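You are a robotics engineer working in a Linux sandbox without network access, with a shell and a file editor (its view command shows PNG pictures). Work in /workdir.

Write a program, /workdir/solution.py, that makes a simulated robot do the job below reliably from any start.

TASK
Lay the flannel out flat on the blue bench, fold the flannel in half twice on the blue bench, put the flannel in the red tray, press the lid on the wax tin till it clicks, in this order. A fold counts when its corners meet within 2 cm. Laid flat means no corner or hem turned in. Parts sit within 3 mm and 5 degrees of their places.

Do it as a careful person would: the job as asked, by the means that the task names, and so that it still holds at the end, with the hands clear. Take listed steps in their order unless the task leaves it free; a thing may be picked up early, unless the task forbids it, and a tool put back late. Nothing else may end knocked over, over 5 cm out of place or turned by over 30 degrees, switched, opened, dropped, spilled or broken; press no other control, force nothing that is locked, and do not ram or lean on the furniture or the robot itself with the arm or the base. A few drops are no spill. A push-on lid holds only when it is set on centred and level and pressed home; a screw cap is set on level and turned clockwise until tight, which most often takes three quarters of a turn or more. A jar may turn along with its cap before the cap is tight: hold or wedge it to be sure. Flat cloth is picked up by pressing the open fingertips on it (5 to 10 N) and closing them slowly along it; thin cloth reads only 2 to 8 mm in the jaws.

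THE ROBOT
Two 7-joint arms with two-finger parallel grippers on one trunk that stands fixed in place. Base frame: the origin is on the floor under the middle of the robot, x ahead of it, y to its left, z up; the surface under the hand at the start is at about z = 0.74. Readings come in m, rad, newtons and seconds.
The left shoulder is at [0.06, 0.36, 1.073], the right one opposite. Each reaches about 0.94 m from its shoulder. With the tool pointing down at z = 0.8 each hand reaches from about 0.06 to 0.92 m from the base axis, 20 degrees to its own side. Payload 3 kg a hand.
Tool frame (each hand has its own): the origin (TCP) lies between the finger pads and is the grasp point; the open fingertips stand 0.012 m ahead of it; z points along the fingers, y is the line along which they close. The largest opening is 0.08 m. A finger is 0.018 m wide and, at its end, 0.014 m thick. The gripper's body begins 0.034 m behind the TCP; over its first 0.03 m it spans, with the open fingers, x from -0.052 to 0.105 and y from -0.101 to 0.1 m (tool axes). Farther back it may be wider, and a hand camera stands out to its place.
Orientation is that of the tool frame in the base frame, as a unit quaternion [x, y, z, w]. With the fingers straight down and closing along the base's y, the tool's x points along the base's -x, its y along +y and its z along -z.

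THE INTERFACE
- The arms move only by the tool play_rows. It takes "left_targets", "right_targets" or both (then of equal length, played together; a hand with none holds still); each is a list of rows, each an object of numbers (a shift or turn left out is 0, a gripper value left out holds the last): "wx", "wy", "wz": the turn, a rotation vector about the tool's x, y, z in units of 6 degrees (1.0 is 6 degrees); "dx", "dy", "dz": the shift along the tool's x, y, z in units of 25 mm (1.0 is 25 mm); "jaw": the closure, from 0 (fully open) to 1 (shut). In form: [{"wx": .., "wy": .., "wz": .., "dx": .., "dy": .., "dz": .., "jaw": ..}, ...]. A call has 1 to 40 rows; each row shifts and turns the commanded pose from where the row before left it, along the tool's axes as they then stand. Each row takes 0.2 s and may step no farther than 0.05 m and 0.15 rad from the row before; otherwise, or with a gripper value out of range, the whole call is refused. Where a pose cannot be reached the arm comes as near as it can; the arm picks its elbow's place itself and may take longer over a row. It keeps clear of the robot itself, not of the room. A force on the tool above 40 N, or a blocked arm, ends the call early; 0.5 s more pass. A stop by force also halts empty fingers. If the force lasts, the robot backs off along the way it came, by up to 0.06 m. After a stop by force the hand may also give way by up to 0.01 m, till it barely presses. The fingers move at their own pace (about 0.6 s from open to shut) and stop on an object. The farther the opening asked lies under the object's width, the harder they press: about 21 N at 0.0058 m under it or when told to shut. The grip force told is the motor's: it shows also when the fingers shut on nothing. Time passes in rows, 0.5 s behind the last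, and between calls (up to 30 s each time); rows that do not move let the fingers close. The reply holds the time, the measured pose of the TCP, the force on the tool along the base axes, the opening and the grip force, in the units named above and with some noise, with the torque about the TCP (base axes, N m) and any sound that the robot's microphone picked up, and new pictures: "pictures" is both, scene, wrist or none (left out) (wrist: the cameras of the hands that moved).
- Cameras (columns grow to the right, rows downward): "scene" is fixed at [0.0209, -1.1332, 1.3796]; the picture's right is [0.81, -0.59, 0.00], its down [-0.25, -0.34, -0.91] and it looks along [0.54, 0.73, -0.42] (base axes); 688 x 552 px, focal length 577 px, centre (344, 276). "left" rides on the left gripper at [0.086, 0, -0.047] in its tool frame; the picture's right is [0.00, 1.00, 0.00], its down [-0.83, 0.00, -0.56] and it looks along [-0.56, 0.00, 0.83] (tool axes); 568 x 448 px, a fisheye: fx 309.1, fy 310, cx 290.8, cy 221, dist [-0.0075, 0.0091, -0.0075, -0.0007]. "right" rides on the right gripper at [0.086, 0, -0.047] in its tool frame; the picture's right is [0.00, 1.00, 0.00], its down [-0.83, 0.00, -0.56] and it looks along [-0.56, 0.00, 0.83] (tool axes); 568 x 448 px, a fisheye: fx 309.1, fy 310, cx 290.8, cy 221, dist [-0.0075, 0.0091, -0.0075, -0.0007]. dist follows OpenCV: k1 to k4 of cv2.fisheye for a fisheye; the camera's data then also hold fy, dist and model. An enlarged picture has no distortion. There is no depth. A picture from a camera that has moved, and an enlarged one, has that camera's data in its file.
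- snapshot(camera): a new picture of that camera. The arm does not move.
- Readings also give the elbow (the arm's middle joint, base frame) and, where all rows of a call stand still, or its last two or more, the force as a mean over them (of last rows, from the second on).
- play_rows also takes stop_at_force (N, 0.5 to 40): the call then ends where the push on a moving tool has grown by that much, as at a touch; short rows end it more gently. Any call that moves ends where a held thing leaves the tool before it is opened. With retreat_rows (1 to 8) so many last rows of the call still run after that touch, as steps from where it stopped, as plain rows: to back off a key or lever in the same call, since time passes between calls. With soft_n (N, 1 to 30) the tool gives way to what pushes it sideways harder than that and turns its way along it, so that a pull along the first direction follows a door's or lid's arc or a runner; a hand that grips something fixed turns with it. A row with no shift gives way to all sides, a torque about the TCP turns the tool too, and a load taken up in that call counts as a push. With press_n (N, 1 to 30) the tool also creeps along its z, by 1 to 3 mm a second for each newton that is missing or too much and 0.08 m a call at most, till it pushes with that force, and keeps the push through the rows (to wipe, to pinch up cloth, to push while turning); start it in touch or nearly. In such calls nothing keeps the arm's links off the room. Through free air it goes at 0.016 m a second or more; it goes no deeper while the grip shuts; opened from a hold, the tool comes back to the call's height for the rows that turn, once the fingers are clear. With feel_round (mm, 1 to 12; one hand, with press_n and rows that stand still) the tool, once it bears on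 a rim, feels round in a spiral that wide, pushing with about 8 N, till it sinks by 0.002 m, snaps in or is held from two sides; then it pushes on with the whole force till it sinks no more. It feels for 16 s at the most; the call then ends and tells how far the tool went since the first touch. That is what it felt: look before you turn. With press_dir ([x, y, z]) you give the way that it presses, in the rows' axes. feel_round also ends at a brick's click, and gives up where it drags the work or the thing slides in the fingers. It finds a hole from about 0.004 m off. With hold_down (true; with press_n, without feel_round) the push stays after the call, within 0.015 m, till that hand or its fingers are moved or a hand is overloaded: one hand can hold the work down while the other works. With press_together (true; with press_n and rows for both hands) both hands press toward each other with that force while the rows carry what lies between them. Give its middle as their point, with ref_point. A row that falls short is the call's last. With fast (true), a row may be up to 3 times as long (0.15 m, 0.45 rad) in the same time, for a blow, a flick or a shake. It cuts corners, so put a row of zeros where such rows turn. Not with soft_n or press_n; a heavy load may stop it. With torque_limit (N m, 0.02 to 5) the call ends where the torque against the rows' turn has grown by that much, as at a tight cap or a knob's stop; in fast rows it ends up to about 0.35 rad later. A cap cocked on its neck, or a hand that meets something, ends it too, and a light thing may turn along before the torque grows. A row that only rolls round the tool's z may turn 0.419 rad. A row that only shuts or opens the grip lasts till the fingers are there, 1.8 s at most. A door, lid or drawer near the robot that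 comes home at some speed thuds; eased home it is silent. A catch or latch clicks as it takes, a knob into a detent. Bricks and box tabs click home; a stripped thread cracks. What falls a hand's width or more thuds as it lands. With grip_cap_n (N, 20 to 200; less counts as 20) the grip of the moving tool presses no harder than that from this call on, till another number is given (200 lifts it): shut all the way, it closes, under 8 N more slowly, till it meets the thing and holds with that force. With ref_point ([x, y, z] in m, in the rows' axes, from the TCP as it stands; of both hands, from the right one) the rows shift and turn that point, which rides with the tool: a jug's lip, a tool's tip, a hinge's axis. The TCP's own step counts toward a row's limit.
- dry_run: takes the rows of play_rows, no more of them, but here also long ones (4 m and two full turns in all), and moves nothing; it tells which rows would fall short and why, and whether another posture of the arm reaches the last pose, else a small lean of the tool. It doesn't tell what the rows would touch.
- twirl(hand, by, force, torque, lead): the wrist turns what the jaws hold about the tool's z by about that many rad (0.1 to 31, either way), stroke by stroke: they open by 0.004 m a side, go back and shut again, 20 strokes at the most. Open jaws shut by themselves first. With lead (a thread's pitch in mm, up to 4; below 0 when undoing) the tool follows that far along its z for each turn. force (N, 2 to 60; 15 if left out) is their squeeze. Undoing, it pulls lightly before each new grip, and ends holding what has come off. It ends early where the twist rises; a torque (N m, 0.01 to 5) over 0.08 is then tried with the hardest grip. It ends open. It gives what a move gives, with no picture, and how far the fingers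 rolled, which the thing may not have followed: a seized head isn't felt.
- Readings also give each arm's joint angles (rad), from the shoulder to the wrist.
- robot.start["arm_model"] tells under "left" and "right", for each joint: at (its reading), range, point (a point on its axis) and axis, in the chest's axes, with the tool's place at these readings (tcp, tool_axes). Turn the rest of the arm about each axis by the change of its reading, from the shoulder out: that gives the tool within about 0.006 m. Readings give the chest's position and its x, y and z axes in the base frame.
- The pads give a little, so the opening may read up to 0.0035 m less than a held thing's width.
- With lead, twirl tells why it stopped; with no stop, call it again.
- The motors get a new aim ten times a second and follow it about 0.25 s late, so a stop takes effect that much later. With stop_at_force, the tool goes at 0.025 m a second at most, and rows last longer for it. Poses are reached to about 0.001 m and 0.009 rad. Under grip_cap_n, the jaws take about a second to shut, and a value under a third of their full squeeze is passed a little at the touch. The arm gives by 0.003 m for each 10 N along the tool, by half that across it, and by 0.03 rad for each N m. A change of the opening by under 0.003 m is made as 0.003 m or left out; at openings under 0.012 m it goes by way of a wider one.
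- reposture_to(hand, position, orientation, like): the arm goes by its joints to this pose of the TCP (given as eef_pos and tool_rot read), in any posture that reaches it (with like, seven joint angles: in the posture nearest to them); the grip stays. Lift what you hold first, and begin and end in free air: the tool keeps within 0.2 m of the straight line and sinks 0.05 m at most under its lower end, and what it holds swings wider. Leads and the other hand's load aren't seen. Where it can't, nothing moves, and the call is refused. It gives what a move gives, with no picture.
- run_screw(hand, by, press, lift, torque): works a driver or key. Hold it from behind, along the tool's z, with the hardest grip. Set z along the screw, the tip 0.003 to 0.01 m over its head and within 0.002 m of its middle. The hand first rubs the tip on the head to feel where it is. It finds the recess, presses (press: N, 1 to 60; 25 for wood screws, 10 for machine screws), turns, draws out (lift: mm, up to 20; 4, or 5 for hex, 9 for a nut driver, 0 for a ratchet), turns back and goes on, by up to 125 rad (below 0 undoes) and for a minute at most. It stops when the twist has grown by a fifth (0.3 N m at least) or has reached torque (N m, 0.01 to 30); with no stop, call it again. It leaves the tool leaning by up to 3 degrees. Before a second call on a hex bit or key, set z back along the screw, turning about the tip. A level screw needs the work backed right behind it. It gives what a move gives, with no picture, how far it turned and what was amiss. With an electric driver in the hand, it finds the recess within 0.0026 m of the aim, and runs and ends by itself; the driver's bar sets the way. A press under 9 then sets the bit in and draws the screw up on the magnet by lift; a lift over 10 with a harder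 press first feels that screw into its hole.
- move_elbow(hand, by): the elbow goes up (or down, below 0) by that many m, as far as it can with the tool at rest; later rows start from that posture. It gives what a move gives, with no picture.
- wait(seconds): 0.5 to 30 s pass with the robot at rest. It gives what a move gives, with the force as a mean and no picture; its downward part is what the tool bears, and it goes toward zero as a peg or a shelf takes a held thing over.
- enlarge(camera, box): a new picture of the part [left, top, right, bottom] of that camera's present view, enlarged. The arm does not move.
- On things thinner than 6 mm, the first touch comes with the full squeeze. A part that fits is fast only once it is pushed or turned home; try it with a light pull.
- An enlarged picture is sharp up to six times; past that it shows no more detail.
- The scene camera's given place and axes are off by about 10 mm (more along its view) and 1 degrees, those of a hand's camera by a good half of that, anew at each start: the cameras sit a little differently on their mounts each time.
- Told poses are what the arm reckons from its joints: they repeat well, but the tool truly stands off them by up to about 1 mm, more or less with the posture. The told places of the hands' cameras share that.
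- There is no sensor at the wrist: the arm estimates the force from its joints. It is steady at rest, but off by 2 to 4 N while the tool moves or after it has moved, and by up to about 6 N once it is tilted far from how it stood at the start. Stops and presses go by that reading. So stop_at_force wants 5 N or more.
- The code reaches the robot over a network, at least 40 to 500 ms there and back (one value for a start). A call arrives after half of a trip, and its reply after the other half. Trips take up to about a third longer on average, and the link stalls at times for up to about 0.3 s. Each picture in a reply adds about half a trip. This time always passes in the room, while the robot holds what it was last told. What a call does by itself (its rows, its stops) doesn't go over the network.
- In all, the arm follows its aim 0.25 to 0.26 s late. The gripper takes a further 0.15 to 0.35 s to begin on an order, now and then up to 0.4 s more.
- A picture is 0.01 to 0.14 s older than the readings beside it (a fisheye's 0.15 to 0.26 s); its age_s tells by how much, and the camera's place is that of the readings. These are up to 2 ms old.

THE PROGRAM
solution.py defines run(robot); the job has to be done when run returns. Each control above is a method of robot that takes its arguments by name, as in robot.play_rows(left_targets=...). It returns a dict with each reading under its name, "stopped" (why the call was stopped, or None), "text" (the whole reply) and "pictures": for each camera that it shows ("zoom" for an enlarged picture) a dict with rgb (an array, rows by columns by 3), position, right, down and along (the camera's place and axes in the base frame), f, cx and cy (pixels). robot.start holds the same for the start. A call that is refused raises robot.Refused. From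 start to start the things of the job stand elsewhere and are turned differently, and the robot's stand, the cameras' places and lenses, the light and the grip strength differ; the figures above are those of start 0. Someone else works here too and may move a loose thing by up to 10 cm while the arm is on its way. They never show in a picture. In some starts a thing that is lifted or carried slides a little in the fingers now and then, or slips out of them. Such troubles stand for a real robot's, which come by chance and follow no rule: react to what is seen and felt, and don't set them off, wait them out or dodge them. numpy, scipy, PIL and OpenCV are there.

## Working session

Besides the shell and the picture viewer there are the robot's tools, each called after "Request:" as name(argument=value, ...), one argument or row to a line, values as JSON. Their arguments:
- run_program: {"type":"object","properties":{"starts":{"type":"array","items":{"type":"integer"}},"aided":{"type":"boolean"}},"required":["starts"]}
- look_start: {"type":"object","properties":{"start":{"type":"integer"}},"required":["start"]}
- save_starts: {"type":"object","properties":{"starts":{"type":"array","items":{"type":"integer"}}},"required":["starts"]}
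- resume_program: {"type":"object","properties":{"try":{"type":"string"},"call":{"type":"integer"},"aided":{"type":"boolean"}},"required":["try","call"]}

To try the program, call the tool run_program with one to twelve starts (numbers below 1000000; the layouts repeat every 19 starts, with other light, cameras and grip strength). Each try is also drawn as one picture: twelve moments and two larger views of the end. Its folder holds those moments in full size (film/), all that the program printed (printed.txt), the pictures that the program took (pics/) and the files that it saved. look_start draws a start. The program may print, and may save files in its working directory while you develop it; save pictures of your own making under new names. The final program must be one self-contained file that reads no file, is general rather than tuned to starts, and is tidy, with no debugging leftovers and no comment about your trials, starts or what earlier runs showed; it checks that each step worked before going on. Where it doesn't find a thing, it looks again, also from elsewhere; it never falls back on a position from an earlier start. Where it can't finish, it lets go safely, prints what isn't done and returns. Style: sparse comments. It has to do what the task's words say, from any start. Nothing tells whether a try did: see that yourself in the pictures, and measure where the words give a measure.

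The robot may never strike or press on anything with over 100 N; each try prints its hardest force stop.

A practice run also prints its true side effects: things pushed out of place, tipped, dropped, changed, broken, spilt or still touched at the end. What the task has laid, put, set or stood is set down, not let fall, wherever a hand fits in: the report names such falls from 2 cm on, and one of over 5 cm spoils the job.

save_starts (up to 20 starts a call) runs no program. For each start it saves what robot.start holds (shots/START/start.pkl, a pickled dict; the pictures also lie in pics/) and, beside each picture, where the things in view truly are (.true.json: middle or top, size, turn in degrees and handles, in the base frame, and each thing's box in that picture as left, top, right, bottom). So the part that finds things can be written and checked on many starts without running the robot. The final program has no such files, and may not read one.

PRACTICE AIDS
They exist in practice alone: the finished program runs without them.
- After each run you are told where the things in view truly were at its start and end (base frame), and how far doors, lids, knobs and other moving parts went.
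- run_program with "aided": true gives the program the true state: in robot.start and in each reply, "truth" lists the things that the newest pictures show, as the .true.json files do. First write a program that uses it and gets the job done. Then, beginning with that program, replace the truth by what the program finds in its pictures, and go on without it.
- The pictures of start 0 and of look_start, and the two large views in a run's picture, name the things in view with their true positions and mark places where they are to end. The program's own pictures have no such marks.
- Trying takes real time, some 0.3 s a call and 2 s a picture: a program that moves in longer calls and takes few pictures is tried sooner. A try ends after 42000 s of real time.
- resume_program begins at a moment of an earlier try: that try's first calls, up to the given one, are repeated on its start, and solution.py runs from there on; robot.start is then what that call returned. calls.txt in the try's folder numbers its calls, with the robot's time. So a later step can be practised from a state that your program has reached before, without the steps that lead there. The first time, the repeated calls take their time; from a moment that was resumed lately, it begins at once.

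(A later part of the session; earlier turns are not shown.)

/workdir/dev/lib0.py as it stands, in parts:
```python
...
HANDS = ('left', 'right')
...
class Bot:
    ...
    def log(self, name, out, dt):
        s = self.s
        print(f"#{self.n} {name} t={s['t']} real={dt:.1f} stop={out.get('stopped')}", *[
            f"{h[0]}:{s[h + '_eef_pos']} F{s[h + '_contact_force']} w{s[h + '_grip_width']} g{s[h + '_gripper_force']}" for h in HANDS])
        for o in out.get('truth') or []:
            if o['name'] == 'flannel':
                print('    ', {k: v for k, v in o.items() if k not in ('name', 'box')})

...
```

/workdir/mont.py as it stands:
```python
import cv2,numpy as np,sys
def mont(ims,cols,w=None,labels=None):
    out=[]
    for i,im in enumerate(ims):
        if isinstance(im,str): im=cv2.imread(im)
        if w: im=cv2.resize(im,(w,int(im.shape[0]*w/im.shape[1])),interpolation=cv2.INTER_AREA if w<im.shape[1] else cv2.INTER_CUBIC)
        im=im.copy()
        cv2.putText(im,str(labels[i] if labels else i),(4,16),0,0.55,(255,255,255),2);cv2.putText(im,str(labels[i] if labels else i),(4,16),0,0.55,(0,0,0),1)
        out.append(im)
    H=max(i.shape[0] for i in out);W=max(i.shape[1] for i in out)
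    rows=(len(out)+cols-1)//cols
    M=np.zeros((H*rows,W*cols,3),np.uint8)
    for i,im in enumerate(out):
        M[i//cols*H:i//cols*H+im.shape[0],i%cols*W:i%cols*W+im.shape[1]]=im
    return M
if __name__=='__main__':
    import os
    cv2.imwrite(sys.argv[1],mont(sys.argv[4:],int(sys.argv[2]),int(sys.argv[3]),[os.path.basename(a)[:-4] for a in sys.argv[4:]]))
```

```bash
cd /workdir; ls dev runs/003_start1 runs/003_start1/pics; python3 mont.py tmp/m.png 4 480 runs/003_start{1,2,3,4,5,6}/pics/*zoom.png $(ls runs/003_start1/pics/00[1-9]_{left,right}.png)
```

```text
dev:
e1.py
e2.py
lib0.py

runs/003_start1:
calls.txt
film
film.png
pics
printed.txt
rec.pkl
solution.py

runs/003_start1/pics:
000_left.json
000_left.png
000_right.json
000_right.png
000_scene.json
000_scene.png
002_left.json
002_left.png
003_right.json
003_right.png
005_left.json
005_left.png
007_right.json
007_right.png
008_zoom.json
008_zoom.png
009_zoom.json
009_zoom.png
```

View /workdir/tmp/m.png

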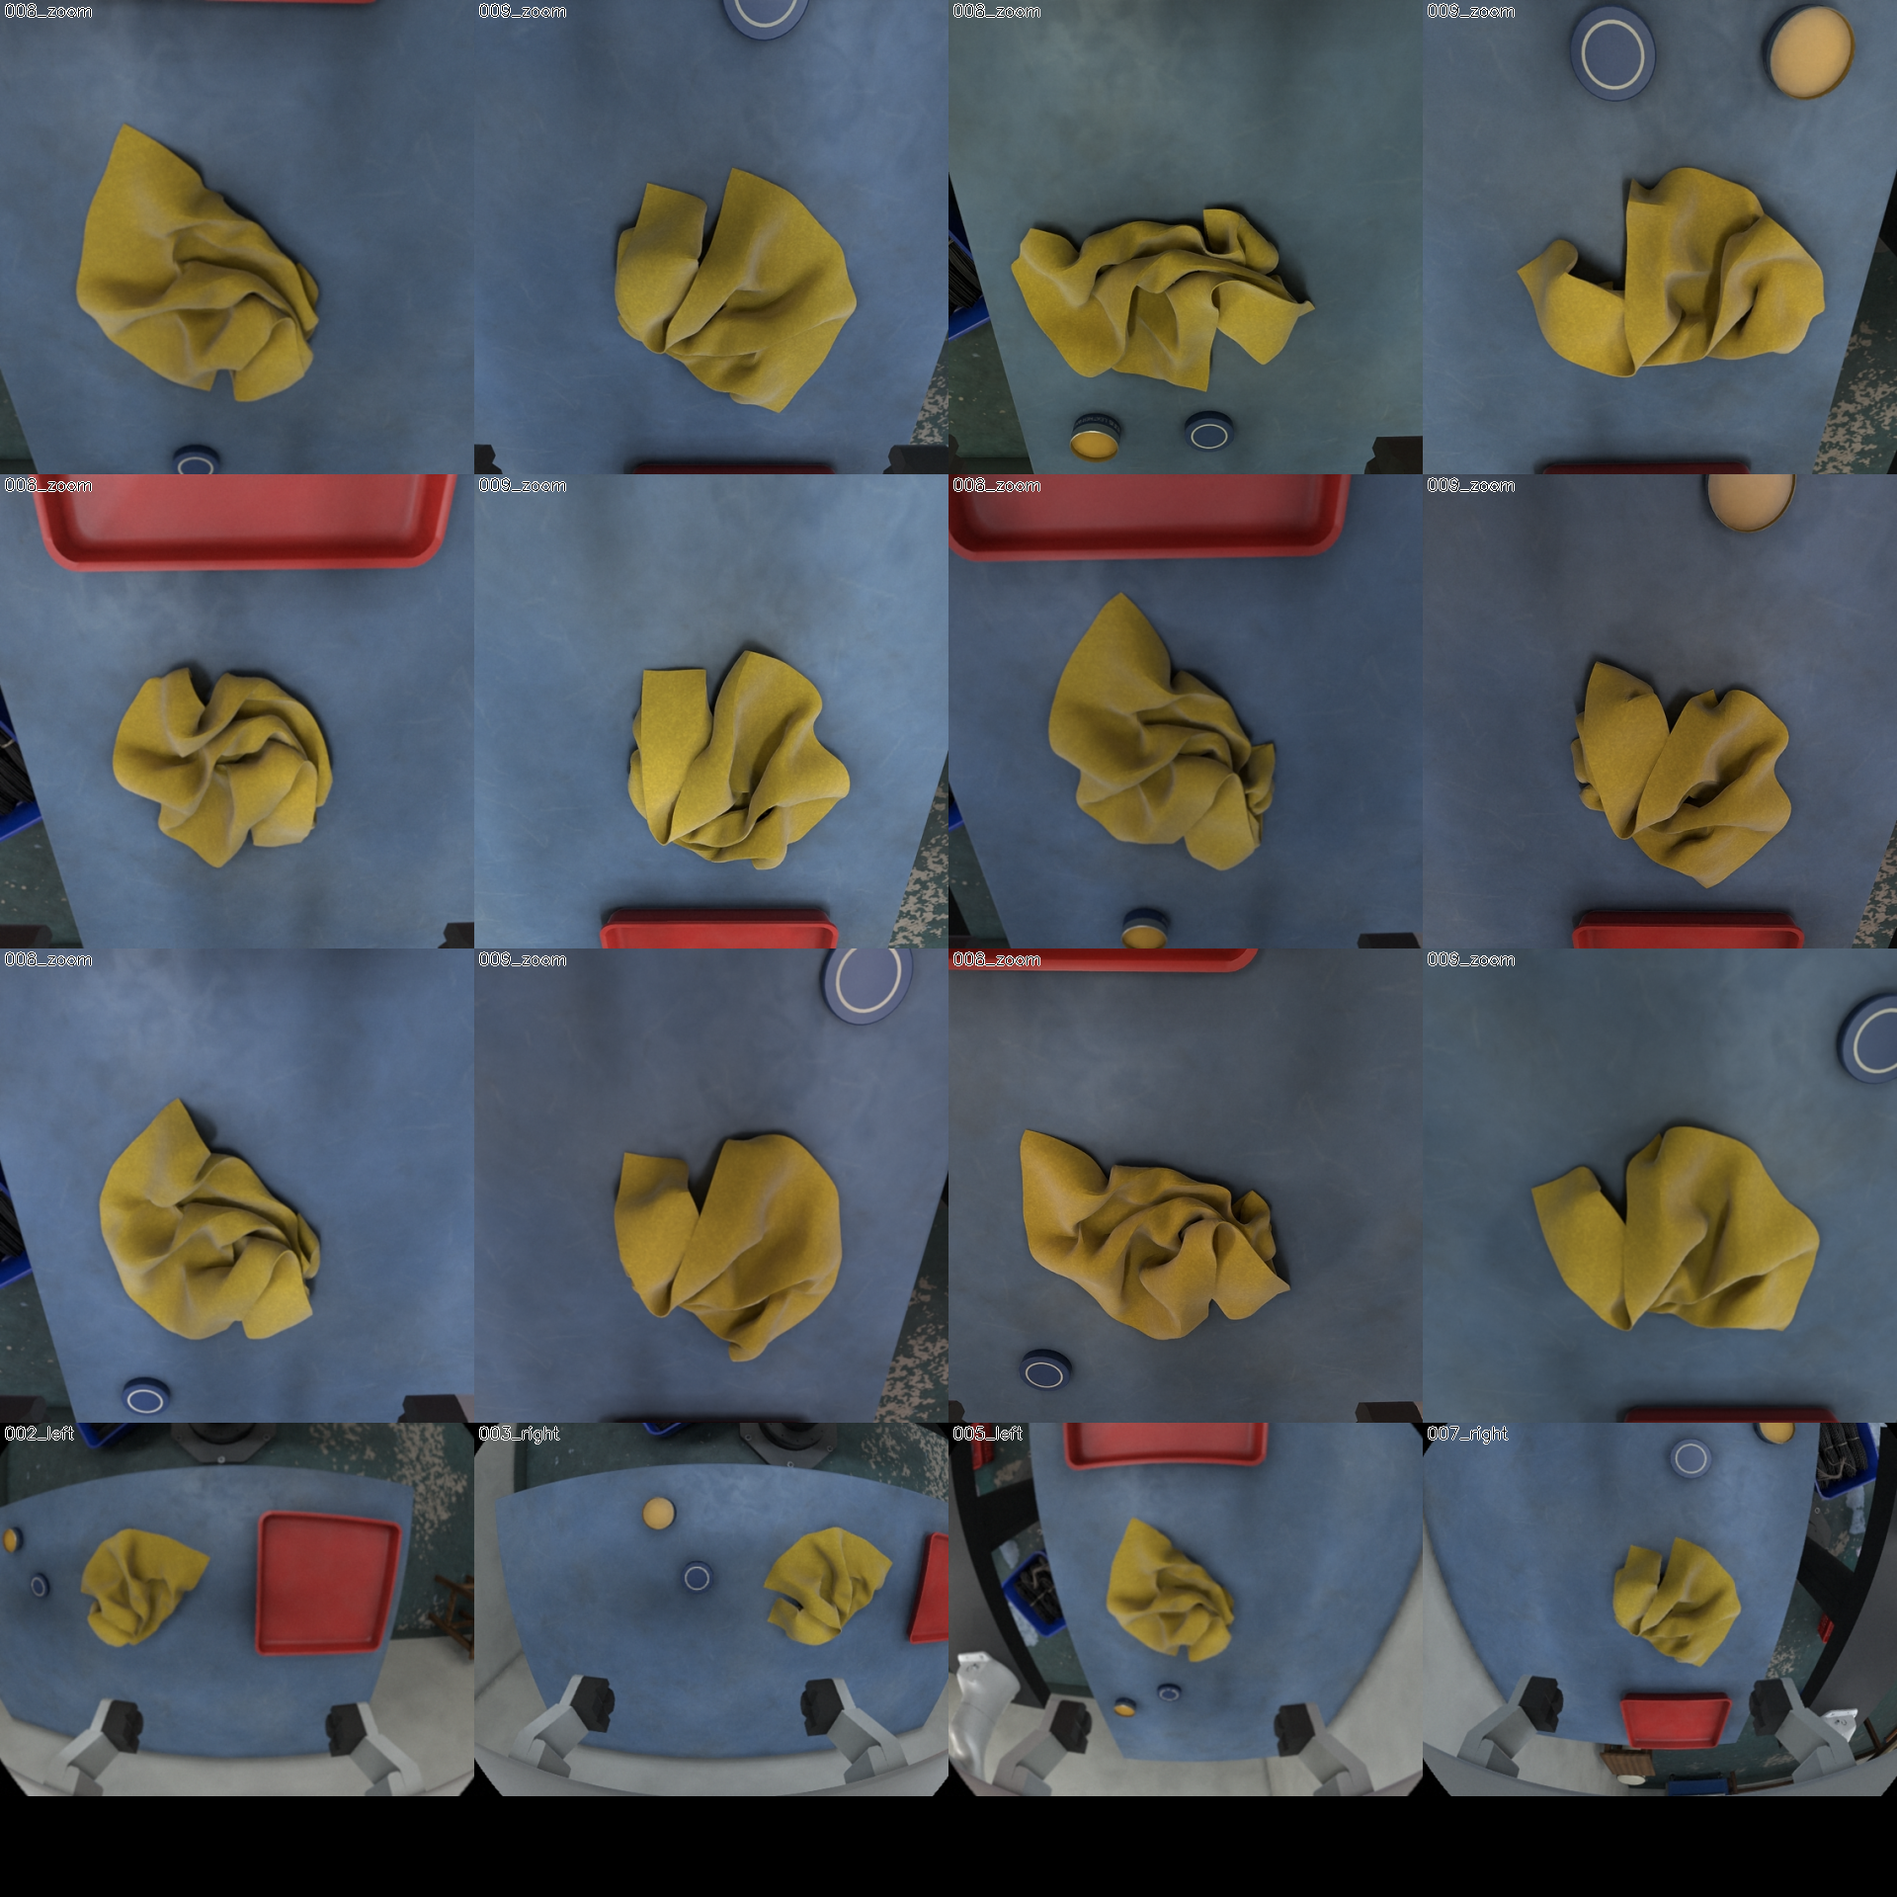

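```bash
cd /workdir/dev && cat > vis.py <<'E'
class View:
    """A picture with its camera model; mount is the correction (shift, turn) in the camera's own axes."""

    def __init__(self, pic, hand=None, held=None, mount=None):
        self.rgb = np.ascontiguousarray(pic['rgb'])
        self.hand = hand
        self.fisheye = pic.get('model') == 'fisheye'
        self.k = np.array(pic['dist']) if self.fisheye else None
        self.f = np.array([pic['f'], pic.get('fy', pic['f'])])
        self.c = np.array([pic['cx'], pic['cy']])
        self.told_p = np.array(pic['position'], float)
        self.told_R = Rot.from_matrix(np.c_[pic['right'], pic['down'], pic['along']]).as_matrix()
        self.mount_R = self.told_R if held is None else held
        self.correct(np.zeros(6) if mount is None else mount)

    def correct(self, m):
        self.p = self.told_p + self.mount_R @ m[:3]
        self.R = Rot.from_rotvec(self.mount_R @ m[3:6]).as_matrix() @ self.told_R

    def project(self, P):
        q = (np.asarray(P, float) - self.p) @ self.R
        if self.fisheye:
            r = np.hypot(q[..., 0], q[..., 1]) + 1e-12
            t = np.arctan2(r, q[..., 2])
            s = np.where(t < 1.3, self.bend(t), 9.0) / r
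        else:
            s = 1 / np.maximum(q[..., 2], 1e-6)
        return q[..., :2] * s[..., None] * self.f + self.c

    def bend(self, t):
        t2 = t * t
        return t * (1 + t2 * (self.k[0] + t2 * (self.k[1] + t2 * (self.k[2] + t2 * self.k[3]))))

    def rays(self, uv):
        n = (np.asarray(uv, float) - self.c) / self.f
        if self.fisheye:
            r = np.linalg.norm(n, axis=-1) + 1e-12
            t = r.copy()
            for _ in range(4):
                t += r - self.bend(t)
            d = np.concatenate([n * (np.sin(t) / r)[..., None], np.cos(t)[..., None]], -1)
        else:
            d = np.concatenate([n, np.ones(n.shape[:-1] + (1,))], -1)
            d /= np.linalg.norm(d, axis=-1, keepdims=True)
        return d @ self.R.T

    def hit(self, uv, z):
        d = self.rays(uv)
        return self.p + d * ((z - self.p[2]) / np.minimum(d[..., 2], -1e-3))[..., None]


class Grid:
    """A level raster over the bench; rows run along x, columns along y."""

    def __init__(self, lo, hi, step):
        self.lo, self.step = np.array(lo, float), step
        self.shape = tuple(np.ceil((np.array(hi) - self.lo) / step).astype(int))
        i, j = np.mgrid[:self.shape[0], :self.shape[1]]
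        self.xy = self.lo + np.stack([i, j], -1) * step

    def at(self, cols_rows):
        return self.lo + np.asarray(cols_rows, float)[..., ::-1] * self.step

    def cell(self, xy):
        return ((np.asarray(xy, float)[..., :2] - self.lo) / self.step)[..., ::-1]

    def warp(self, view, img, z):
        uv = view.project(np.dstack([self.xy, np.full(self.shape, z)])).astype(np.float32)
        h, w = img.shape[:2]
        seen = (uv[..., 0] > 1) & (uv[..., 0] < w - 2) & (uv[..., 1] > 1) & (uv[..., 1] < h - 2)
        return cv2.remap(img, uv[..., 0], uv[..., 1], cv2.INTER_LINEAR), seen
E
cat > t1.py <<'E'
exec(open('lib0.py').read()); exec(open('vis.py').read())
import pickle,sys
sys.path.insert(0,'..'); from mont import mont
rec=pickle.load(open('../runs/003_start2/rec.pkl','rb'))
vs=[View(rec[0]['pictures'][h],h) for h in HANDS]+[View(list(r['pictures'].values())[0]) for r in rec[1:]]
g=Grid([0.25,-0.6],[1.0,0.4],0.0015)
ims=[]
for v in vs[:8]:
    im,seen=g.warp(v,v.rgb,0.74)
    L=np.log(im.astype(np.float32).sum(2)+10)
    hp=cv2.GaussianBlur(L,(0,0),1.5)-cv2.GaussianBlur(L,(0,0),7)
    ims.append(cv2.cvtColor(np.clip(128+hp*4000,0,255).astype(np.uint8),8))
cv2.imwrite('../tmp/m.png',mont(ims,3))
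for r in rec[3:]:
    p=list(r['pictures'].values())[0]; print({k:v for k,v in p.items() if k!='rgb'})
E
python3 t1.py
```

```text
{'position': array([0.4807, 0.1162, 1.0973]), 'right': array([1.    , 0.002 , 0.0041]), 'down': array([-7.000e-04, -8.310e-01,  5.563e-01]), 'along': array([ 0.0045, -0.5563, -0.831 ]), 'f': 309.1, 'cx': 290.8, 'cy': 221.0, 'fy': 310.0, 'dist': array([-0.0075,  0.0091, -0.0075, -0.0007]), 'model': 'fisheye', 'age_s': 0.176}
{'position': array([ 0.4803, -0.3548,  1.0963]), 'right': array([-1.0e+00, -1.0e-04,  5.7e-03]), 'down': array([0.0032, 0.8295, 0.5584]), 'along': array([-0.0048,  0.5585, -0.8295]), 'f': 309.1, 'cx': 290.8, 'cy': 221.0, 'fy': 310.0, 'dist': array([-0.0075,  0.0091, -0.0075, -0.0007]), 'model': 'fisheye', 'age_s': 0.188}
{'position': array([0.4806, 0.1163, 1.0974]), 'right': array([1.    , 0.0026, 0.0041]), 'down': array([-2.000e-04, -8.310e-01,  5.563e-01]), 'along': array([ 0.0048, -0.5563, -0.831 ]), 'f': 570.1, 'cx': 285.8, 'cy': 358.5, 'age_s': 0.183}
{'position': array([ 0.4803, -0.3548,  1.0963]), 'right': array([-1.    ,  0.    ,  0.0058]), 'down': array([0.0033, 0.8295, 0.5584]), 'along': array([-0.0048,  0.5584, -0.8295]), 'f': 570.1, 'cx': 285.8, 'cy': 358.5, 'age_s': 0.186}
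```

View /workdir/tmp/m.png

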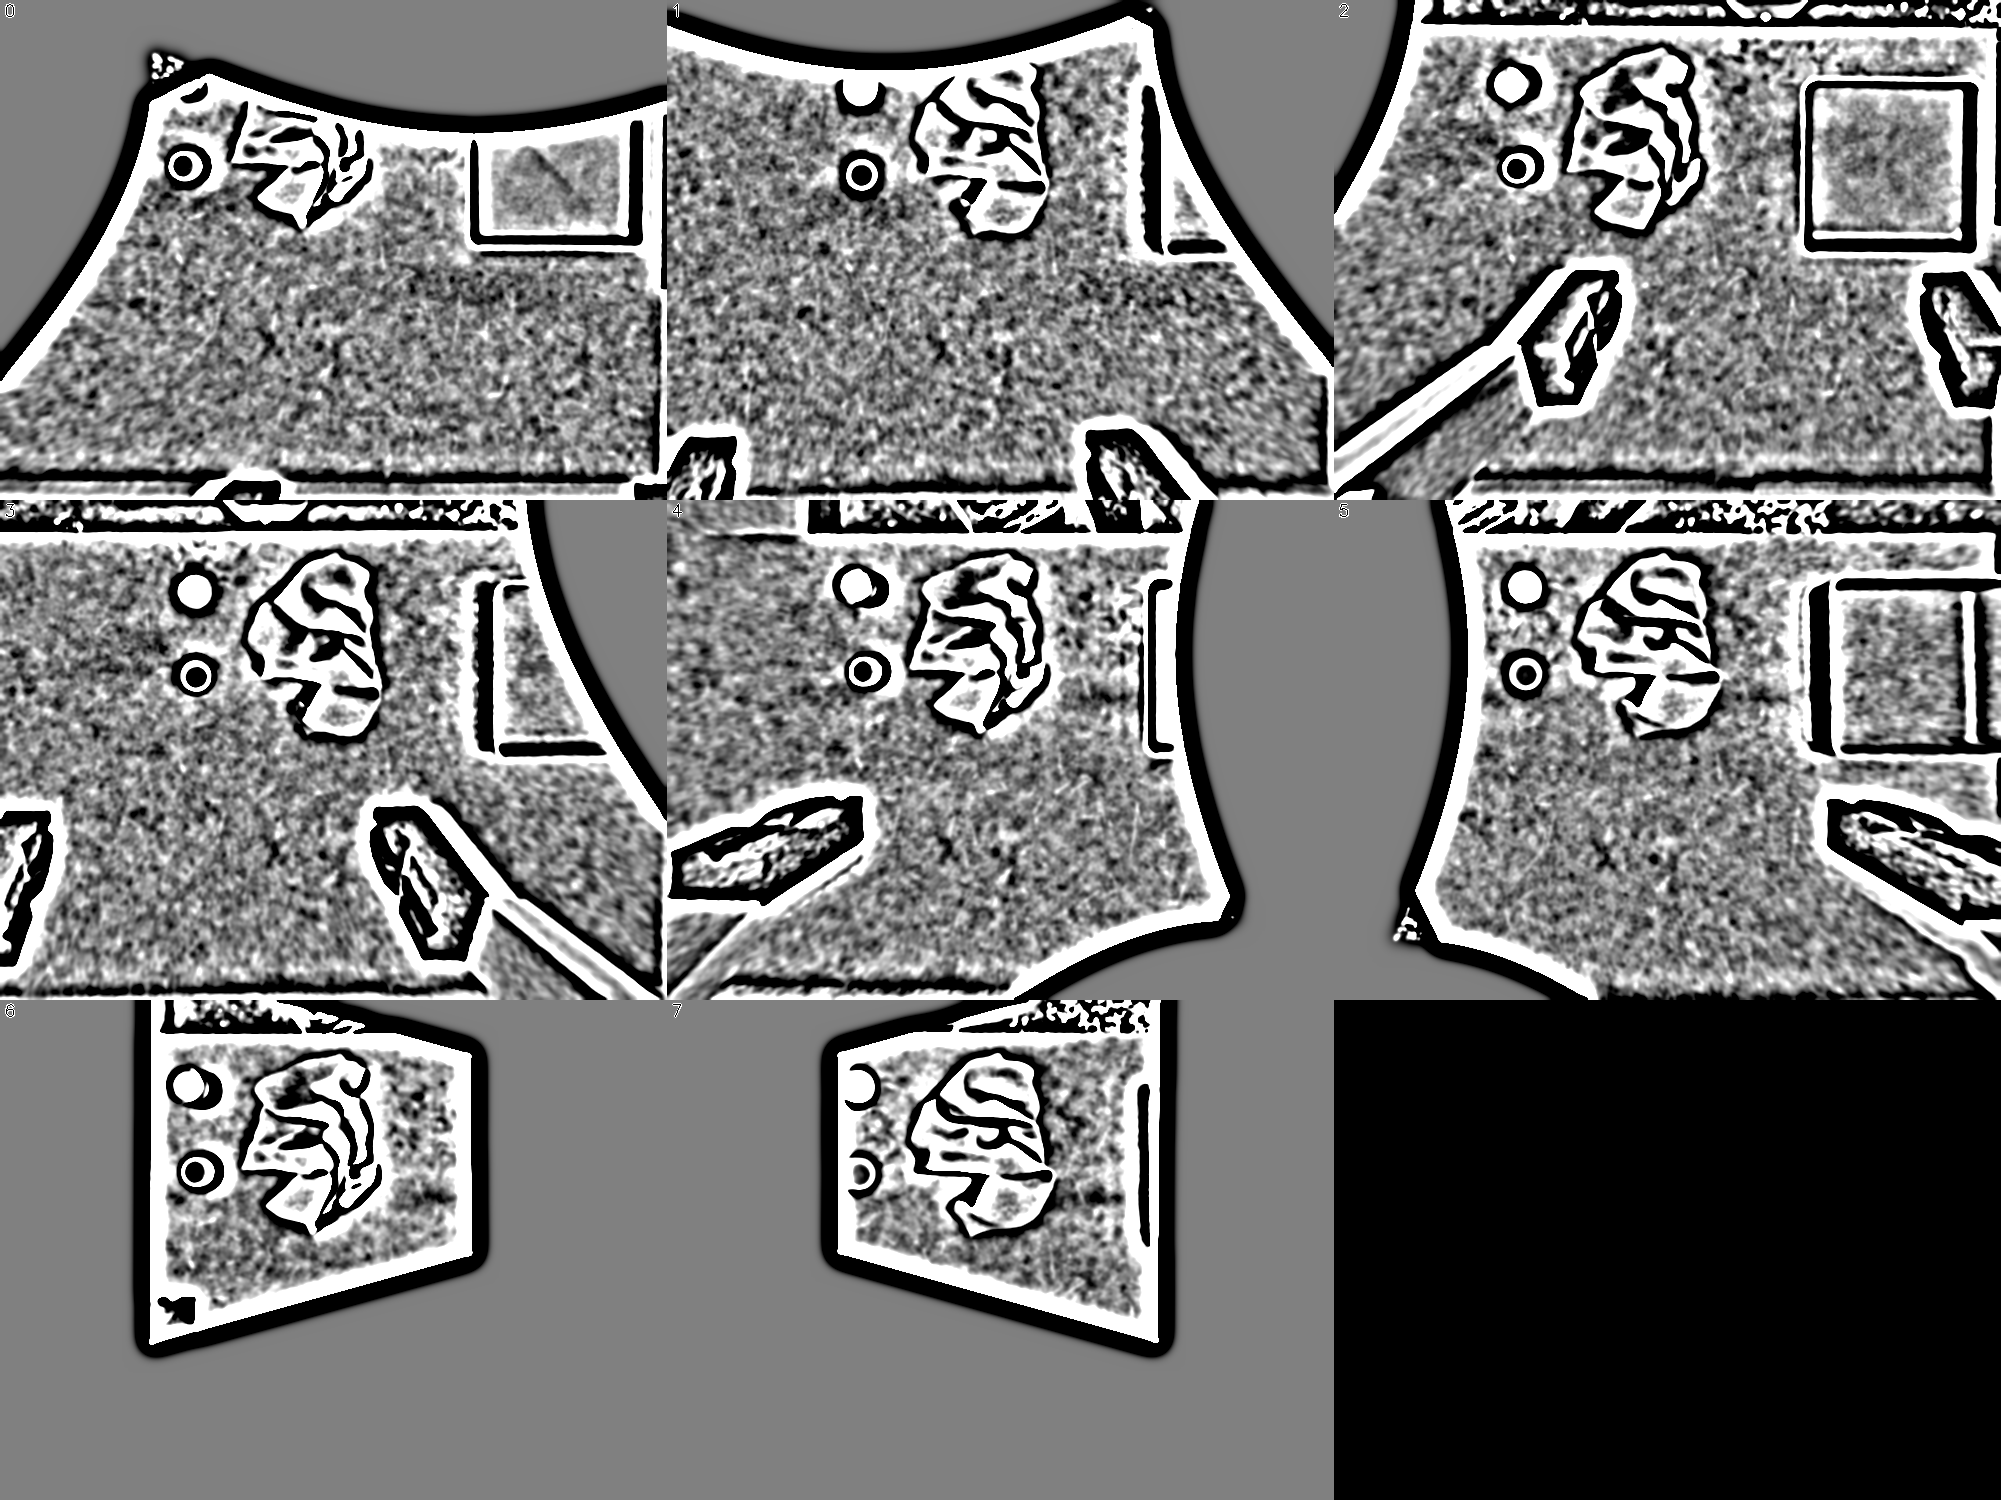

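```bash
cd /workdir/dev && cat > col.py <<'E'
def tones(rgb, blur=0.7):
    """Yellowness and redness, both nearly independent of the brightness."""
    f = cv2.GaussianBlur(rgb.astype(np.float32), (0, 0), blur) + 6
    r, g, b = f[..., 0], f[..., 1], f[..., 2]
    return ((r + g) / 2 - b) / ((r + g) / 2 + b), (r - g) / (r + g)


def disc(n):
    return cv2.getStructuringElement(cv2.MORPH_ELLIPSE, (2 * int(n) + 1,) * 2)


def largest(mask):
    n, lab, stats, _ = cv2.connectedComponentsWithStats(mask.astype(np.uint8), connectivity=4)
    return lab == 1 + np.argmax(stats[1:, 4]) if n > 1 else np.zeros(mask.shape, bool)


def bench_mask(view):
    yellow, red = tones(view.rgb, 1.5)
    light = view.rgb.max(2)
    return (yellow < -0.045) & (red < 0.02) & (light > 45)


def grain(view, grid, z):
    """The bench's fine mottling as seen from above, and where it is to be seen."""
    log = np.log(view.rgb.astype(np.float32).sum(2) + 10)
    img, seen = grid.warp(view, log, z)
    ok = (grid.warp(view, bench_mask(view).astype(np.float32), z)[0] > 0.99) & seen
    ok = cv2.erode(ok.astype(np.uint8), disc(4)).astype(np.float32)
    fine, coarse = (cv2.GaussianBlur(img * ok, (0, 0), s) / (cv2.GaussianBlur(ok, (0, 0), s) + 1e-4) for s in (1.0, 5))
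    return np.clip((fine - coarse) * ok, -0.03, 0.03), ok


def matches(views, grid, z, reach):
    maps = [grain(v, grid, z) for v in views]
    half, found = 20, []
    edge = half + reach
    cover = [cv2.blur(ok, (2 * half + 1,) * 2) for _, ok in maps]
    for a in range(len(views)):
        for b in range(a):
            for i in range(edge, grid.shape[0] - edge, 26):
                for j in range(edge, grid.shape[1] - edge, 26):
                    if min(cover[a][i, j], cover[b][i, j]) < 0.85:
                        continue
                    score = cv2.matchTemplate(maps[b][0][i - edge:i + edge + 1, j - edge:j + edge + 1],
                                              maps[a][0][i - half:i + half + 1, j - half:j + half + 1],
                                              cv2.TM_CCOEFF_NORMED)
                    _, best, _, (u, v) = cv2.minMaxLoc(score)
                    if best < 0.3 or not (0 < u < 2 * reach and 0 < v < 2 * reach):
                        continue
                    du, dv = ((p - m) / (2 * (2 * best - p - m) + 1e-9) for m, p in
                              ((score[v, u - 1], score[v, u + 1]), (score[v - 1, u], score[v + 1, u])))
                    ends = grid.at([[j, i], [j + u + du - reach, i + v + dv - reach]])
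                    found.append((a, b, best, *views[a].project([*ends[0], z]), *views[b].project([*ends[1], z])))
    return np.array(found).reshape(-1, 7)


def calibrate(views, z):
    """The mounts of both hand cameras and the bench's height, from the bench's grain in several pictures."""
    grid = Grid([0.2, -0.8], [1.05, 0.6], 0.002)
    spread = np.array(([0.005] * 3 + [0.01] * 3) * 2 + [0.004])
    x = np.zeros(13)

    def apply(x):
        for v in views:
            v.correct((x * spread)[6 * HANDS.index(v.hand):][:6])
        return z + x[12] * spread[12]

    def gaps(x):
        level = apply(x)
        out = np.zeros((len(m), 2))
        for n, v in enumerate(views):
            for side, sign in ((0, 1), (1, -1)):
                pick = m[:, side] == n
                out[pick] += sign * v.hit(m[pick, 3 + 2 * side:5 + 2 * side], level)[:, :2]
        return out

    for reach, scale in ((20, 0.003), (8, 0.001), (3, 0.0006)):
        m = matches(views, grid, apply(x), reach)
        if len(m) < 30:
            break
        x = least_squares(lambda x: np.r_[(gaps(x) * m[:, 2:3]).ravel() / scale, 0.6 * x], x, loss='cauchy').x
    good = int((np.linalg.norm(gaps(x), axis=1) < 0.0015).sum()) if len(m) else 0
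    level = apply(x)
    return {h: (x * spread)[6 * i:6 * i + 6] for i, h in enumerate(HANDS)}, level, good
E
cat > t2.py <<'E'
from scipy.optimize import least_squares
for f in ('lib0','vis','col'): exec(open(f+'.py').read())
import pickle,sys,json
np.set_printoptions(precision=1,suppress=True,linewidth=200)
for s in range(1,9):
    rec=pickle.load(open(f'../runs/003_start{s}/rec.pkl','rb'))
    vs=[View(rec[0]['pictures'][h],h) for h in HANDS]+[View(list(r['pictures'].values())[0],HANDS[i%2]) for i,r in enumerate(rec[1:])]
    t=time.time()
    mo,z,good=calibrate(vs[:6],0.74)
    print(s,'%.1fs'%(time.time()-t),mo['left']*1000,mo['right']*1000,'%.4f'%z,good)
    tr={o['name']:o for o in rec[0]['truth']}
    for v in vs[6:]: v.correct(mo[v.hand])
    c=np.array(tr['wax tin lid']['centre'][:2]); g=Grid(c-0.04,c+0.04,0.00025)
    errs=[]
    for v in vs:
        im,seen=g.warp(v,v.rgb,0.752)
        if seen.mean()<0.99: continue
        L=cv2.GaussianBlur(im[...,0].astype(np.float32),(0,0),2)
        k=np.zeros((181,181),np.float32); yy,xx=np.mgrid[-90:91,-90:91]; r=np.hypot(xx,yy)*0.25
        k=np.exp(-(r-18.5)**2/2)-0.5*np.exp(-(r-15)**2/2)*18.5/15-0.5*np.exp(-(r-22)**2/2)*18.5/22
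        sc=cv2.matchTemplate(L,k.astype(np.float32),cv2.TM_CCORR); _,_,_,loc=cv2.minMaxLoc(sc)
        errs.append((g.at(np.array(loc)+90)-c)*1000)
    print('    lid err',*errs)
    pickle.dump((mo,z),open(f'../tmp/cal{s}.pkl','wb'))
E
python3 t2.py
```

```text
1 2.5s [ 3.8 -6.2 -0.3 -7.1  7.6 -7.7] [ 5.3  5.2 -0.1 13.4 -0.6 -3.3] 0.7391 877
    lid err [0.7 0.5] [0.7 1.5] [0.7 0.5] [1. 2.] [1.  0.5]
2 2.3s [  4.7   7.2   3.  -12.1   1.7  -5.2] [-5.4  2.3  4.6 -3.6  7.   8.4] 0.7415 993
    lid err [ 1.  -0.2] [1.  0.8] [ 1.2 -1. ] [1.5 0.8] [ 0.8 -1.2] [0.  1.3] [ 1.5 -2.5]
3 2.3s [ 0.3  3.7 -2.6 -5.  -8.1 10.6] [  1.8   0.6   5.2   3.3 -13.7   5. ] 0.7417 719
    lid err [ 2.  -2.5] [4.7 1.3] [ 2.2 -2.2] [ 2.  -0.5] [ 1.7 -2.5]
4 2.4s [ 5.5 -1.2 -5.  -8.7 -6.4 10.6] [  4.7  -1.2  -2.8   6.2 -12.7  -3.6] 0.7405 886
    lid err [ 0.3 -0.7] [-0.5 -1. ]
5 2.5s [  3.7   3.2 -15.   -1.1   7.7  -1.6] [ 5.1 -1.9 -2.3  2.4 -6.   1.5] 0.7434 974
    lid err [ 0.8 -3.5] [0.8 0.3] [-1.7 -5.2] [-1.7  0.5] [-1.  -6.5]
6 2.4s [ 6.3  3.4 -2.7 -2.1  1.1 -4.5] [ 0.8 -2.1  6.7 -2.8  4.1  1.7] 0.7414 1031
    lid err [0.8 1. ] [ 0.3 -0.5] [0.  0.8] [-1.  -1.5] [-0.7  0.8] [-0.5 -2.5]
7 2.6s [  0.2  -2.7   3.7   0.3 -10.2   0.2] [-1.5  4.2  3.6 -0.3  7.4 -0.3] 0.7408 974
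    lid err [-0.8 -0.5] [-0.5  0.3] [-0.3 -1. ] [-0.5  0.3] [-0.8 -0.7] [-1.3  0.5]
8 2.5s [-0.   6.7  6.7  4.3  0.1  4.8] [  4.4   4.  -11.6  -5.6   1.7   5.8] 0.7424 767
    lid err [ 2.7 -2.7] [ 2.2 -5. ] [ 1.7 -3. ] [ 0.7 -6.2]
```

```bash
cd /workdir/dev && sed -i 's/g.warp(v,v.rgb,0.752)/g.warp(v,v.rgb,z+0.012)/' t2.py && python3 t2.py; sed -i 's/ \* 2 + \[0.004\])/ * 2 + [0.0005])/' col.py; python3 t2.py
```

```text
1 2.2s [ 3.8 -6.2 -0.3 -7.1  7.6 -7.7] [ 5.3  5.2 -0.1 13.4 -0.6 -3.3] 0.7391 877
    lid err [1.2 0.5] [1.  0.5] [1.  0.3] [0.7 0.8] [0.7 0.5]
2 2.1s [  4.7   7.2   3.  -12.1   1.7  -5.2] [-5.4  2.3  4.6 -3.6  7.   8.4] 0.7415 993
    lid err [1.  1.3] [0.5 0.8] [0.8 0.5] [0.8 0.8] [0.8 0.5] [0. 1.] [ 1.2 -0.7]
3 2.1s [ 0.3  3.7 -2.6 -5.  -8.1 10.6] [  1.8   0.6   5.2   3.3 -13.7   5. ] 0.7417 719
    lid err [0.  0.5] [ 1.2 -0.2] [0.7 0.3] [0.5 0. ] [1.  0.3]
4 2.2s [ 5.5 -1.2 -5.  -8.7 -6.4 10.6] [  4.7  -1.2  -2.8   6.2 -12.7  -3.6] 0.7405 886
    lid err [ 0.  -0.5] [-0.2  0. ]
5 2.3s [  3.7   3.2 -15.   -1.1   7.7  -1.6] [ 5.1 -1.9 -2.3  2.4 -6.   1.5] 0.7434 974
    lid err [0.3 0. ] [0.3 0.5] [-0.7 -0.7] [-0.7  0.3]
6 2.2s [ 6.3  3.4 -2.7 -2.1  1.1 -4.5] [ 0.8 -2.1  6.7 -2.8  4.1  1.7] 0.7414 1031
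    lid err [0.  0.8] [0.3 0.8] [0.  0.8] [-0.2  0.3] [-0.2  0.5] [ 0.3 -1. ]
7 2.4s [  0.2  -2.7   3.7   0.3 -10.2   0.2] [-1.5  4.2  3.6 -0.3  7.4 -0.3] 0.7408 974
    lid err [-1.3  0.5] [-1.   0.5] [-1.  0.] [-1.3  0.3] [-1.3  0.5] [-1.8  0.5]
8 2.4s [-0.   6.7  6.7  4.3  0.1  4.8] [  4.4   4.  -11.6  -5.6   1.7   5.8] 0.7424 767
    lid err [ 1.2 -2. ] [ 1.5 -2.2] [ 1.  -2.5] [ 0.7 -2.5]
1 2.2s [ 3.8 -6.2 -0.4 -7.1  7.6 -7.7] [ 5.3  5.2 -0.2 13.4 -0.6 -3.2] 0.7392 882
    lid err [1.2 0.5] [1.  0.5] [1.  0.3] [0.7 0.8] [0.7 0.5]
2 2.2s [  4.7   7.2   3.1 -12.1   1.7  -5.1] [-5.4  2.3  4.7 -3.6  7.   8.4] 0.7414 993
    lid err [1.  1.3] [0.5 0.8] [0.5 0.5] [0.8 0.8] [0.8 0.5] [0. 1.] [ 1.2 -0.7]
3 2.1s [ 0.3  3.6 -2.4 -5.  -8.1 10.5] [  1.8   0.6   5.3   3.3 -13.7   5. ] 0.7416 722
    lid err [0.  0.5] [ 1.2 -0.2] [0.7 0.3] [0.5 0.3] [1.  0.3]
4 2.2s [ 5.5 -1.3 -5.  -8.8 -6.4 10.6] [  4.7  -1.2  -2.7   6.2 -12.7  -3.6] 0.7404 886
    lid err [ 0.  -0.5] [-0.2  0. ]
5 2.3s [  3.7   3.2 -15.   -1.1   7.7  -1.6] [ 5.1 -1.9 -2.3  2.4 -6.   1.5] 0.7434 974
    lid err [0.3 0. ] [0.3 0.5] [-0.7 -0.7] [-0.7  0.3]
6 2.2s [ 6.3  3.4 -2.6 -2.1  1.1 -4.5] [ 0.8 -2.1  6.7 -2.8  4.1  1.7] 0.7414 1031
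    lid err [0.  0.8] [0.3 0.8] [0.  0.8] [-0.2  0.3] [-0.2  0.5] [ 0.3 -1. ]
7 2.3s [  0.2  -2.8   3.7   0.3 -10.1   0.2] [-1.5  4.2  3.7 -0.3  7.4 -0.3] 0.7408 972
    lid err [-1.3  0.5] [-1.   0.5] [-1.  0.] [-1.3  0.3] [-1.3  0.5] [-1.8  0.5]
8 2.4s [-0.   6.7  6.7  4.3  0.1  4.8] [  4.4   3.9 -11.6  -5.6   1.7   5.8] 0.7423 764
    lid err [ 1.2 -2. ] [ 1.5 -2.2] [ 1.  -2.5] [ 0.7 -2.5]
```

```bash
cd /workdir/dev && cat > cor.py <<'E'
def cloth_share(view):
    """For each pixel, how far it is flannel: 0.5 on the outline."""
    yellow, red = tones(view.rgb, 0.6)
    core = largest(cv2.erode(((yellow > 0.33) & (red < 0.2)).astype(np.uint8), disc(1)))
    if core.sum() < 50:
        return np.zeros(yellow.shape, np.float32)
    f = cv2.GaussianBlur(view.rgb.astype(np.float32), (0, 0), 0.6)
    chroma = f[..., 1] - f[..., 2]
    inner = cv2.erode(core.astype(np.uint8), disc(1)).astype(np.float32)
    near = cv2.dilate(core.astype(np.uint8), disc(4))
    outer = 1.0 - near
    hi, lo = (cv2.GaussianBlur(chroma * w, (0, 0), 4) / (cv2.GaussianBlur(w.astype(np.float32), (0, 0), 4) + 1e-6)
              for w in (inner, outer))
    share = np.clip((chroma - lo) / np.maximum(hi - lo, 15), 0, 1) * near
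    return np.maximum(share, inner).astype(np.float32)


def outline(mask, grid):
    """The mask's outer border as points 1 mm apart, anticlockwise seen from above."""
    found = cv2.findContours(mask.astype(np.uint8), cv2.RETR_EXTERNAL, cv2.CHAIN_APPROX_NONE)[0]
    if not found:
        return np.zeros((0, 2))
    p = gaussian_filter1d(grid.at(max(found, key=len)[:, 0]), 1.0, axis=0, mode='wrap')
    if cross(p, np.roll(p, -1, 0)).sum() < 0:
        p = p[::-1]
    p = np.vstack([p, p[:1]])
    s = np.r_[0, np.cumsum(np.linalg.norm(np.diff(p, axis=0), axis=1))]
    t = np.arange(0, s[-1], 0.001)
    return np.c_[np.interp(t, s, p[:, 0]), np.interp(t, s, p[:, 1])]


def cross(a, b):
    return a[..., 0] * b[..., 1] - a[..., 1] * b[..., 0]


def fit_line(p):
    """Middle, direction (from first to last) and scatter of points."""
    c = p.mean(0)
    _, s, vt = np.linalg.svd(p - c, full_matrices=False)
    return c, vt[0] * np.sign(vt[0] @ (p[-1] - p[0])), s[1] / np.sqrt(len(p))


def meet(a, b):
    return a[0] + a[1] * cross(b[0] - a[0], b[1]) / (cross(a[1], b[1]) + 1e-9)


def tips(line, arm=20):
    """The outline's convex points, each with its two arms' directions and how far it is from a clean right angle."""
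    n = len(line)
    if n < 4 * arm:
        return []
    a, b = line - np.roll(line, 9, 0), np.roll(line, -9, 0) - line
    bend = gaussian_filter1d(np.arctan2(cross(a, b), (a * b).sum(1)), 1.0, mode='wrap')
    out = []
    for i in np.flatnonzero((bend > 0.7) & (bend == maximum_filter1d(bend, 13, mode='wrap'))):
        back, ahead = (fit_line(line[(i + s * np.arange(3, arm)) % n]) for s in (-1, 1))
        angle = np.degrees(np.arccos(np.clip(back[1] @ ahead[1], -1, 1)))
        if not 25 < angle < 150:
            continue
        p = meet(back, ahead)
        blunt = np.linalg.norm(line[(i + np.arange(-4, 5)) % n] - p, axis=1).min()
        out.append(dict(p=p, arms=np.array([back[1], ahead[1]]), angle=angle, blunt=blunt, wavy=max(back[2], ahead[2]), at=i))
    return out
E
cat > t3.py <<'E'
from scipy.optimize import least_squares
from scipy.ndimage import gaussian_filter1d, maximum_filter1d
for f in ('lib0','vis','col','cor'): exec(open(f+'.py').read())
import pickle,sys,json
sys.path.insert(0,'..'); from mont import mont
ims=[]
for s in range(1,9):
    rec=pickle.load(open(f'../runs/003_start{s}/rec.pkl','rb'))
    mo,z=pickle.load(open(f'../tmp/cal{s}.pkl','rb'))
    vs=[View(list(r['pictures'].values())[0],HANDS[i%2],mount=mo[HANDS[i%2]]) for i,r in enumerate(rec[1:])]
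    tr={o['name']:o for o in rec[0]['truth']}['flannel']
    c=np.array(tr['centre'][:2]); g=Grid(c-0.17,c+0.17,0.0005)
    own=np.array(tr['own_corners'])
    im=np.mean([g.warp(v,v.rgb,z+0.002)[0] for v in vs[4:]],0).astype(np.uint8)[...,::-1].copy()
    for k,(v,col) in enumerate(zip(vs,[(255,255,255),(0,0,0),None,None,(0,0,255),(0,255,0)])):
        if col is None: continue
        m=g.warp(v,cloth_share(v),z+0.002)[0]>0.5
        line=outline(m,g)
        cv2.polylines(im,[g.cell(line).astype(np.int32)],True,col,1)
        if k<4: continue
        for t in tips(line):
            d=np.linalg.norm(own[:,:2]-t['p'],axis=1)
            print(s,k,'TRUE%d'%d.argmin() if d.min()<0.005 else '     ','d%.1f ang %.0f blunt %.1f wavy %.2f'%(d.min()*1000,t['angle'],t['blunt']*1000,t['wavy']*1000))
    for o in own: cv2.circle(im,tuple(g.cell(o).astype(int)),7,(255,0,255),2)
    ims.append(im)
cv2.imwrite('../tmp/m.png',mont(ims,3,labels=range(1,9)))
E
python3 t3.py | column -c 200
```

```text
bash: column: command not found
```

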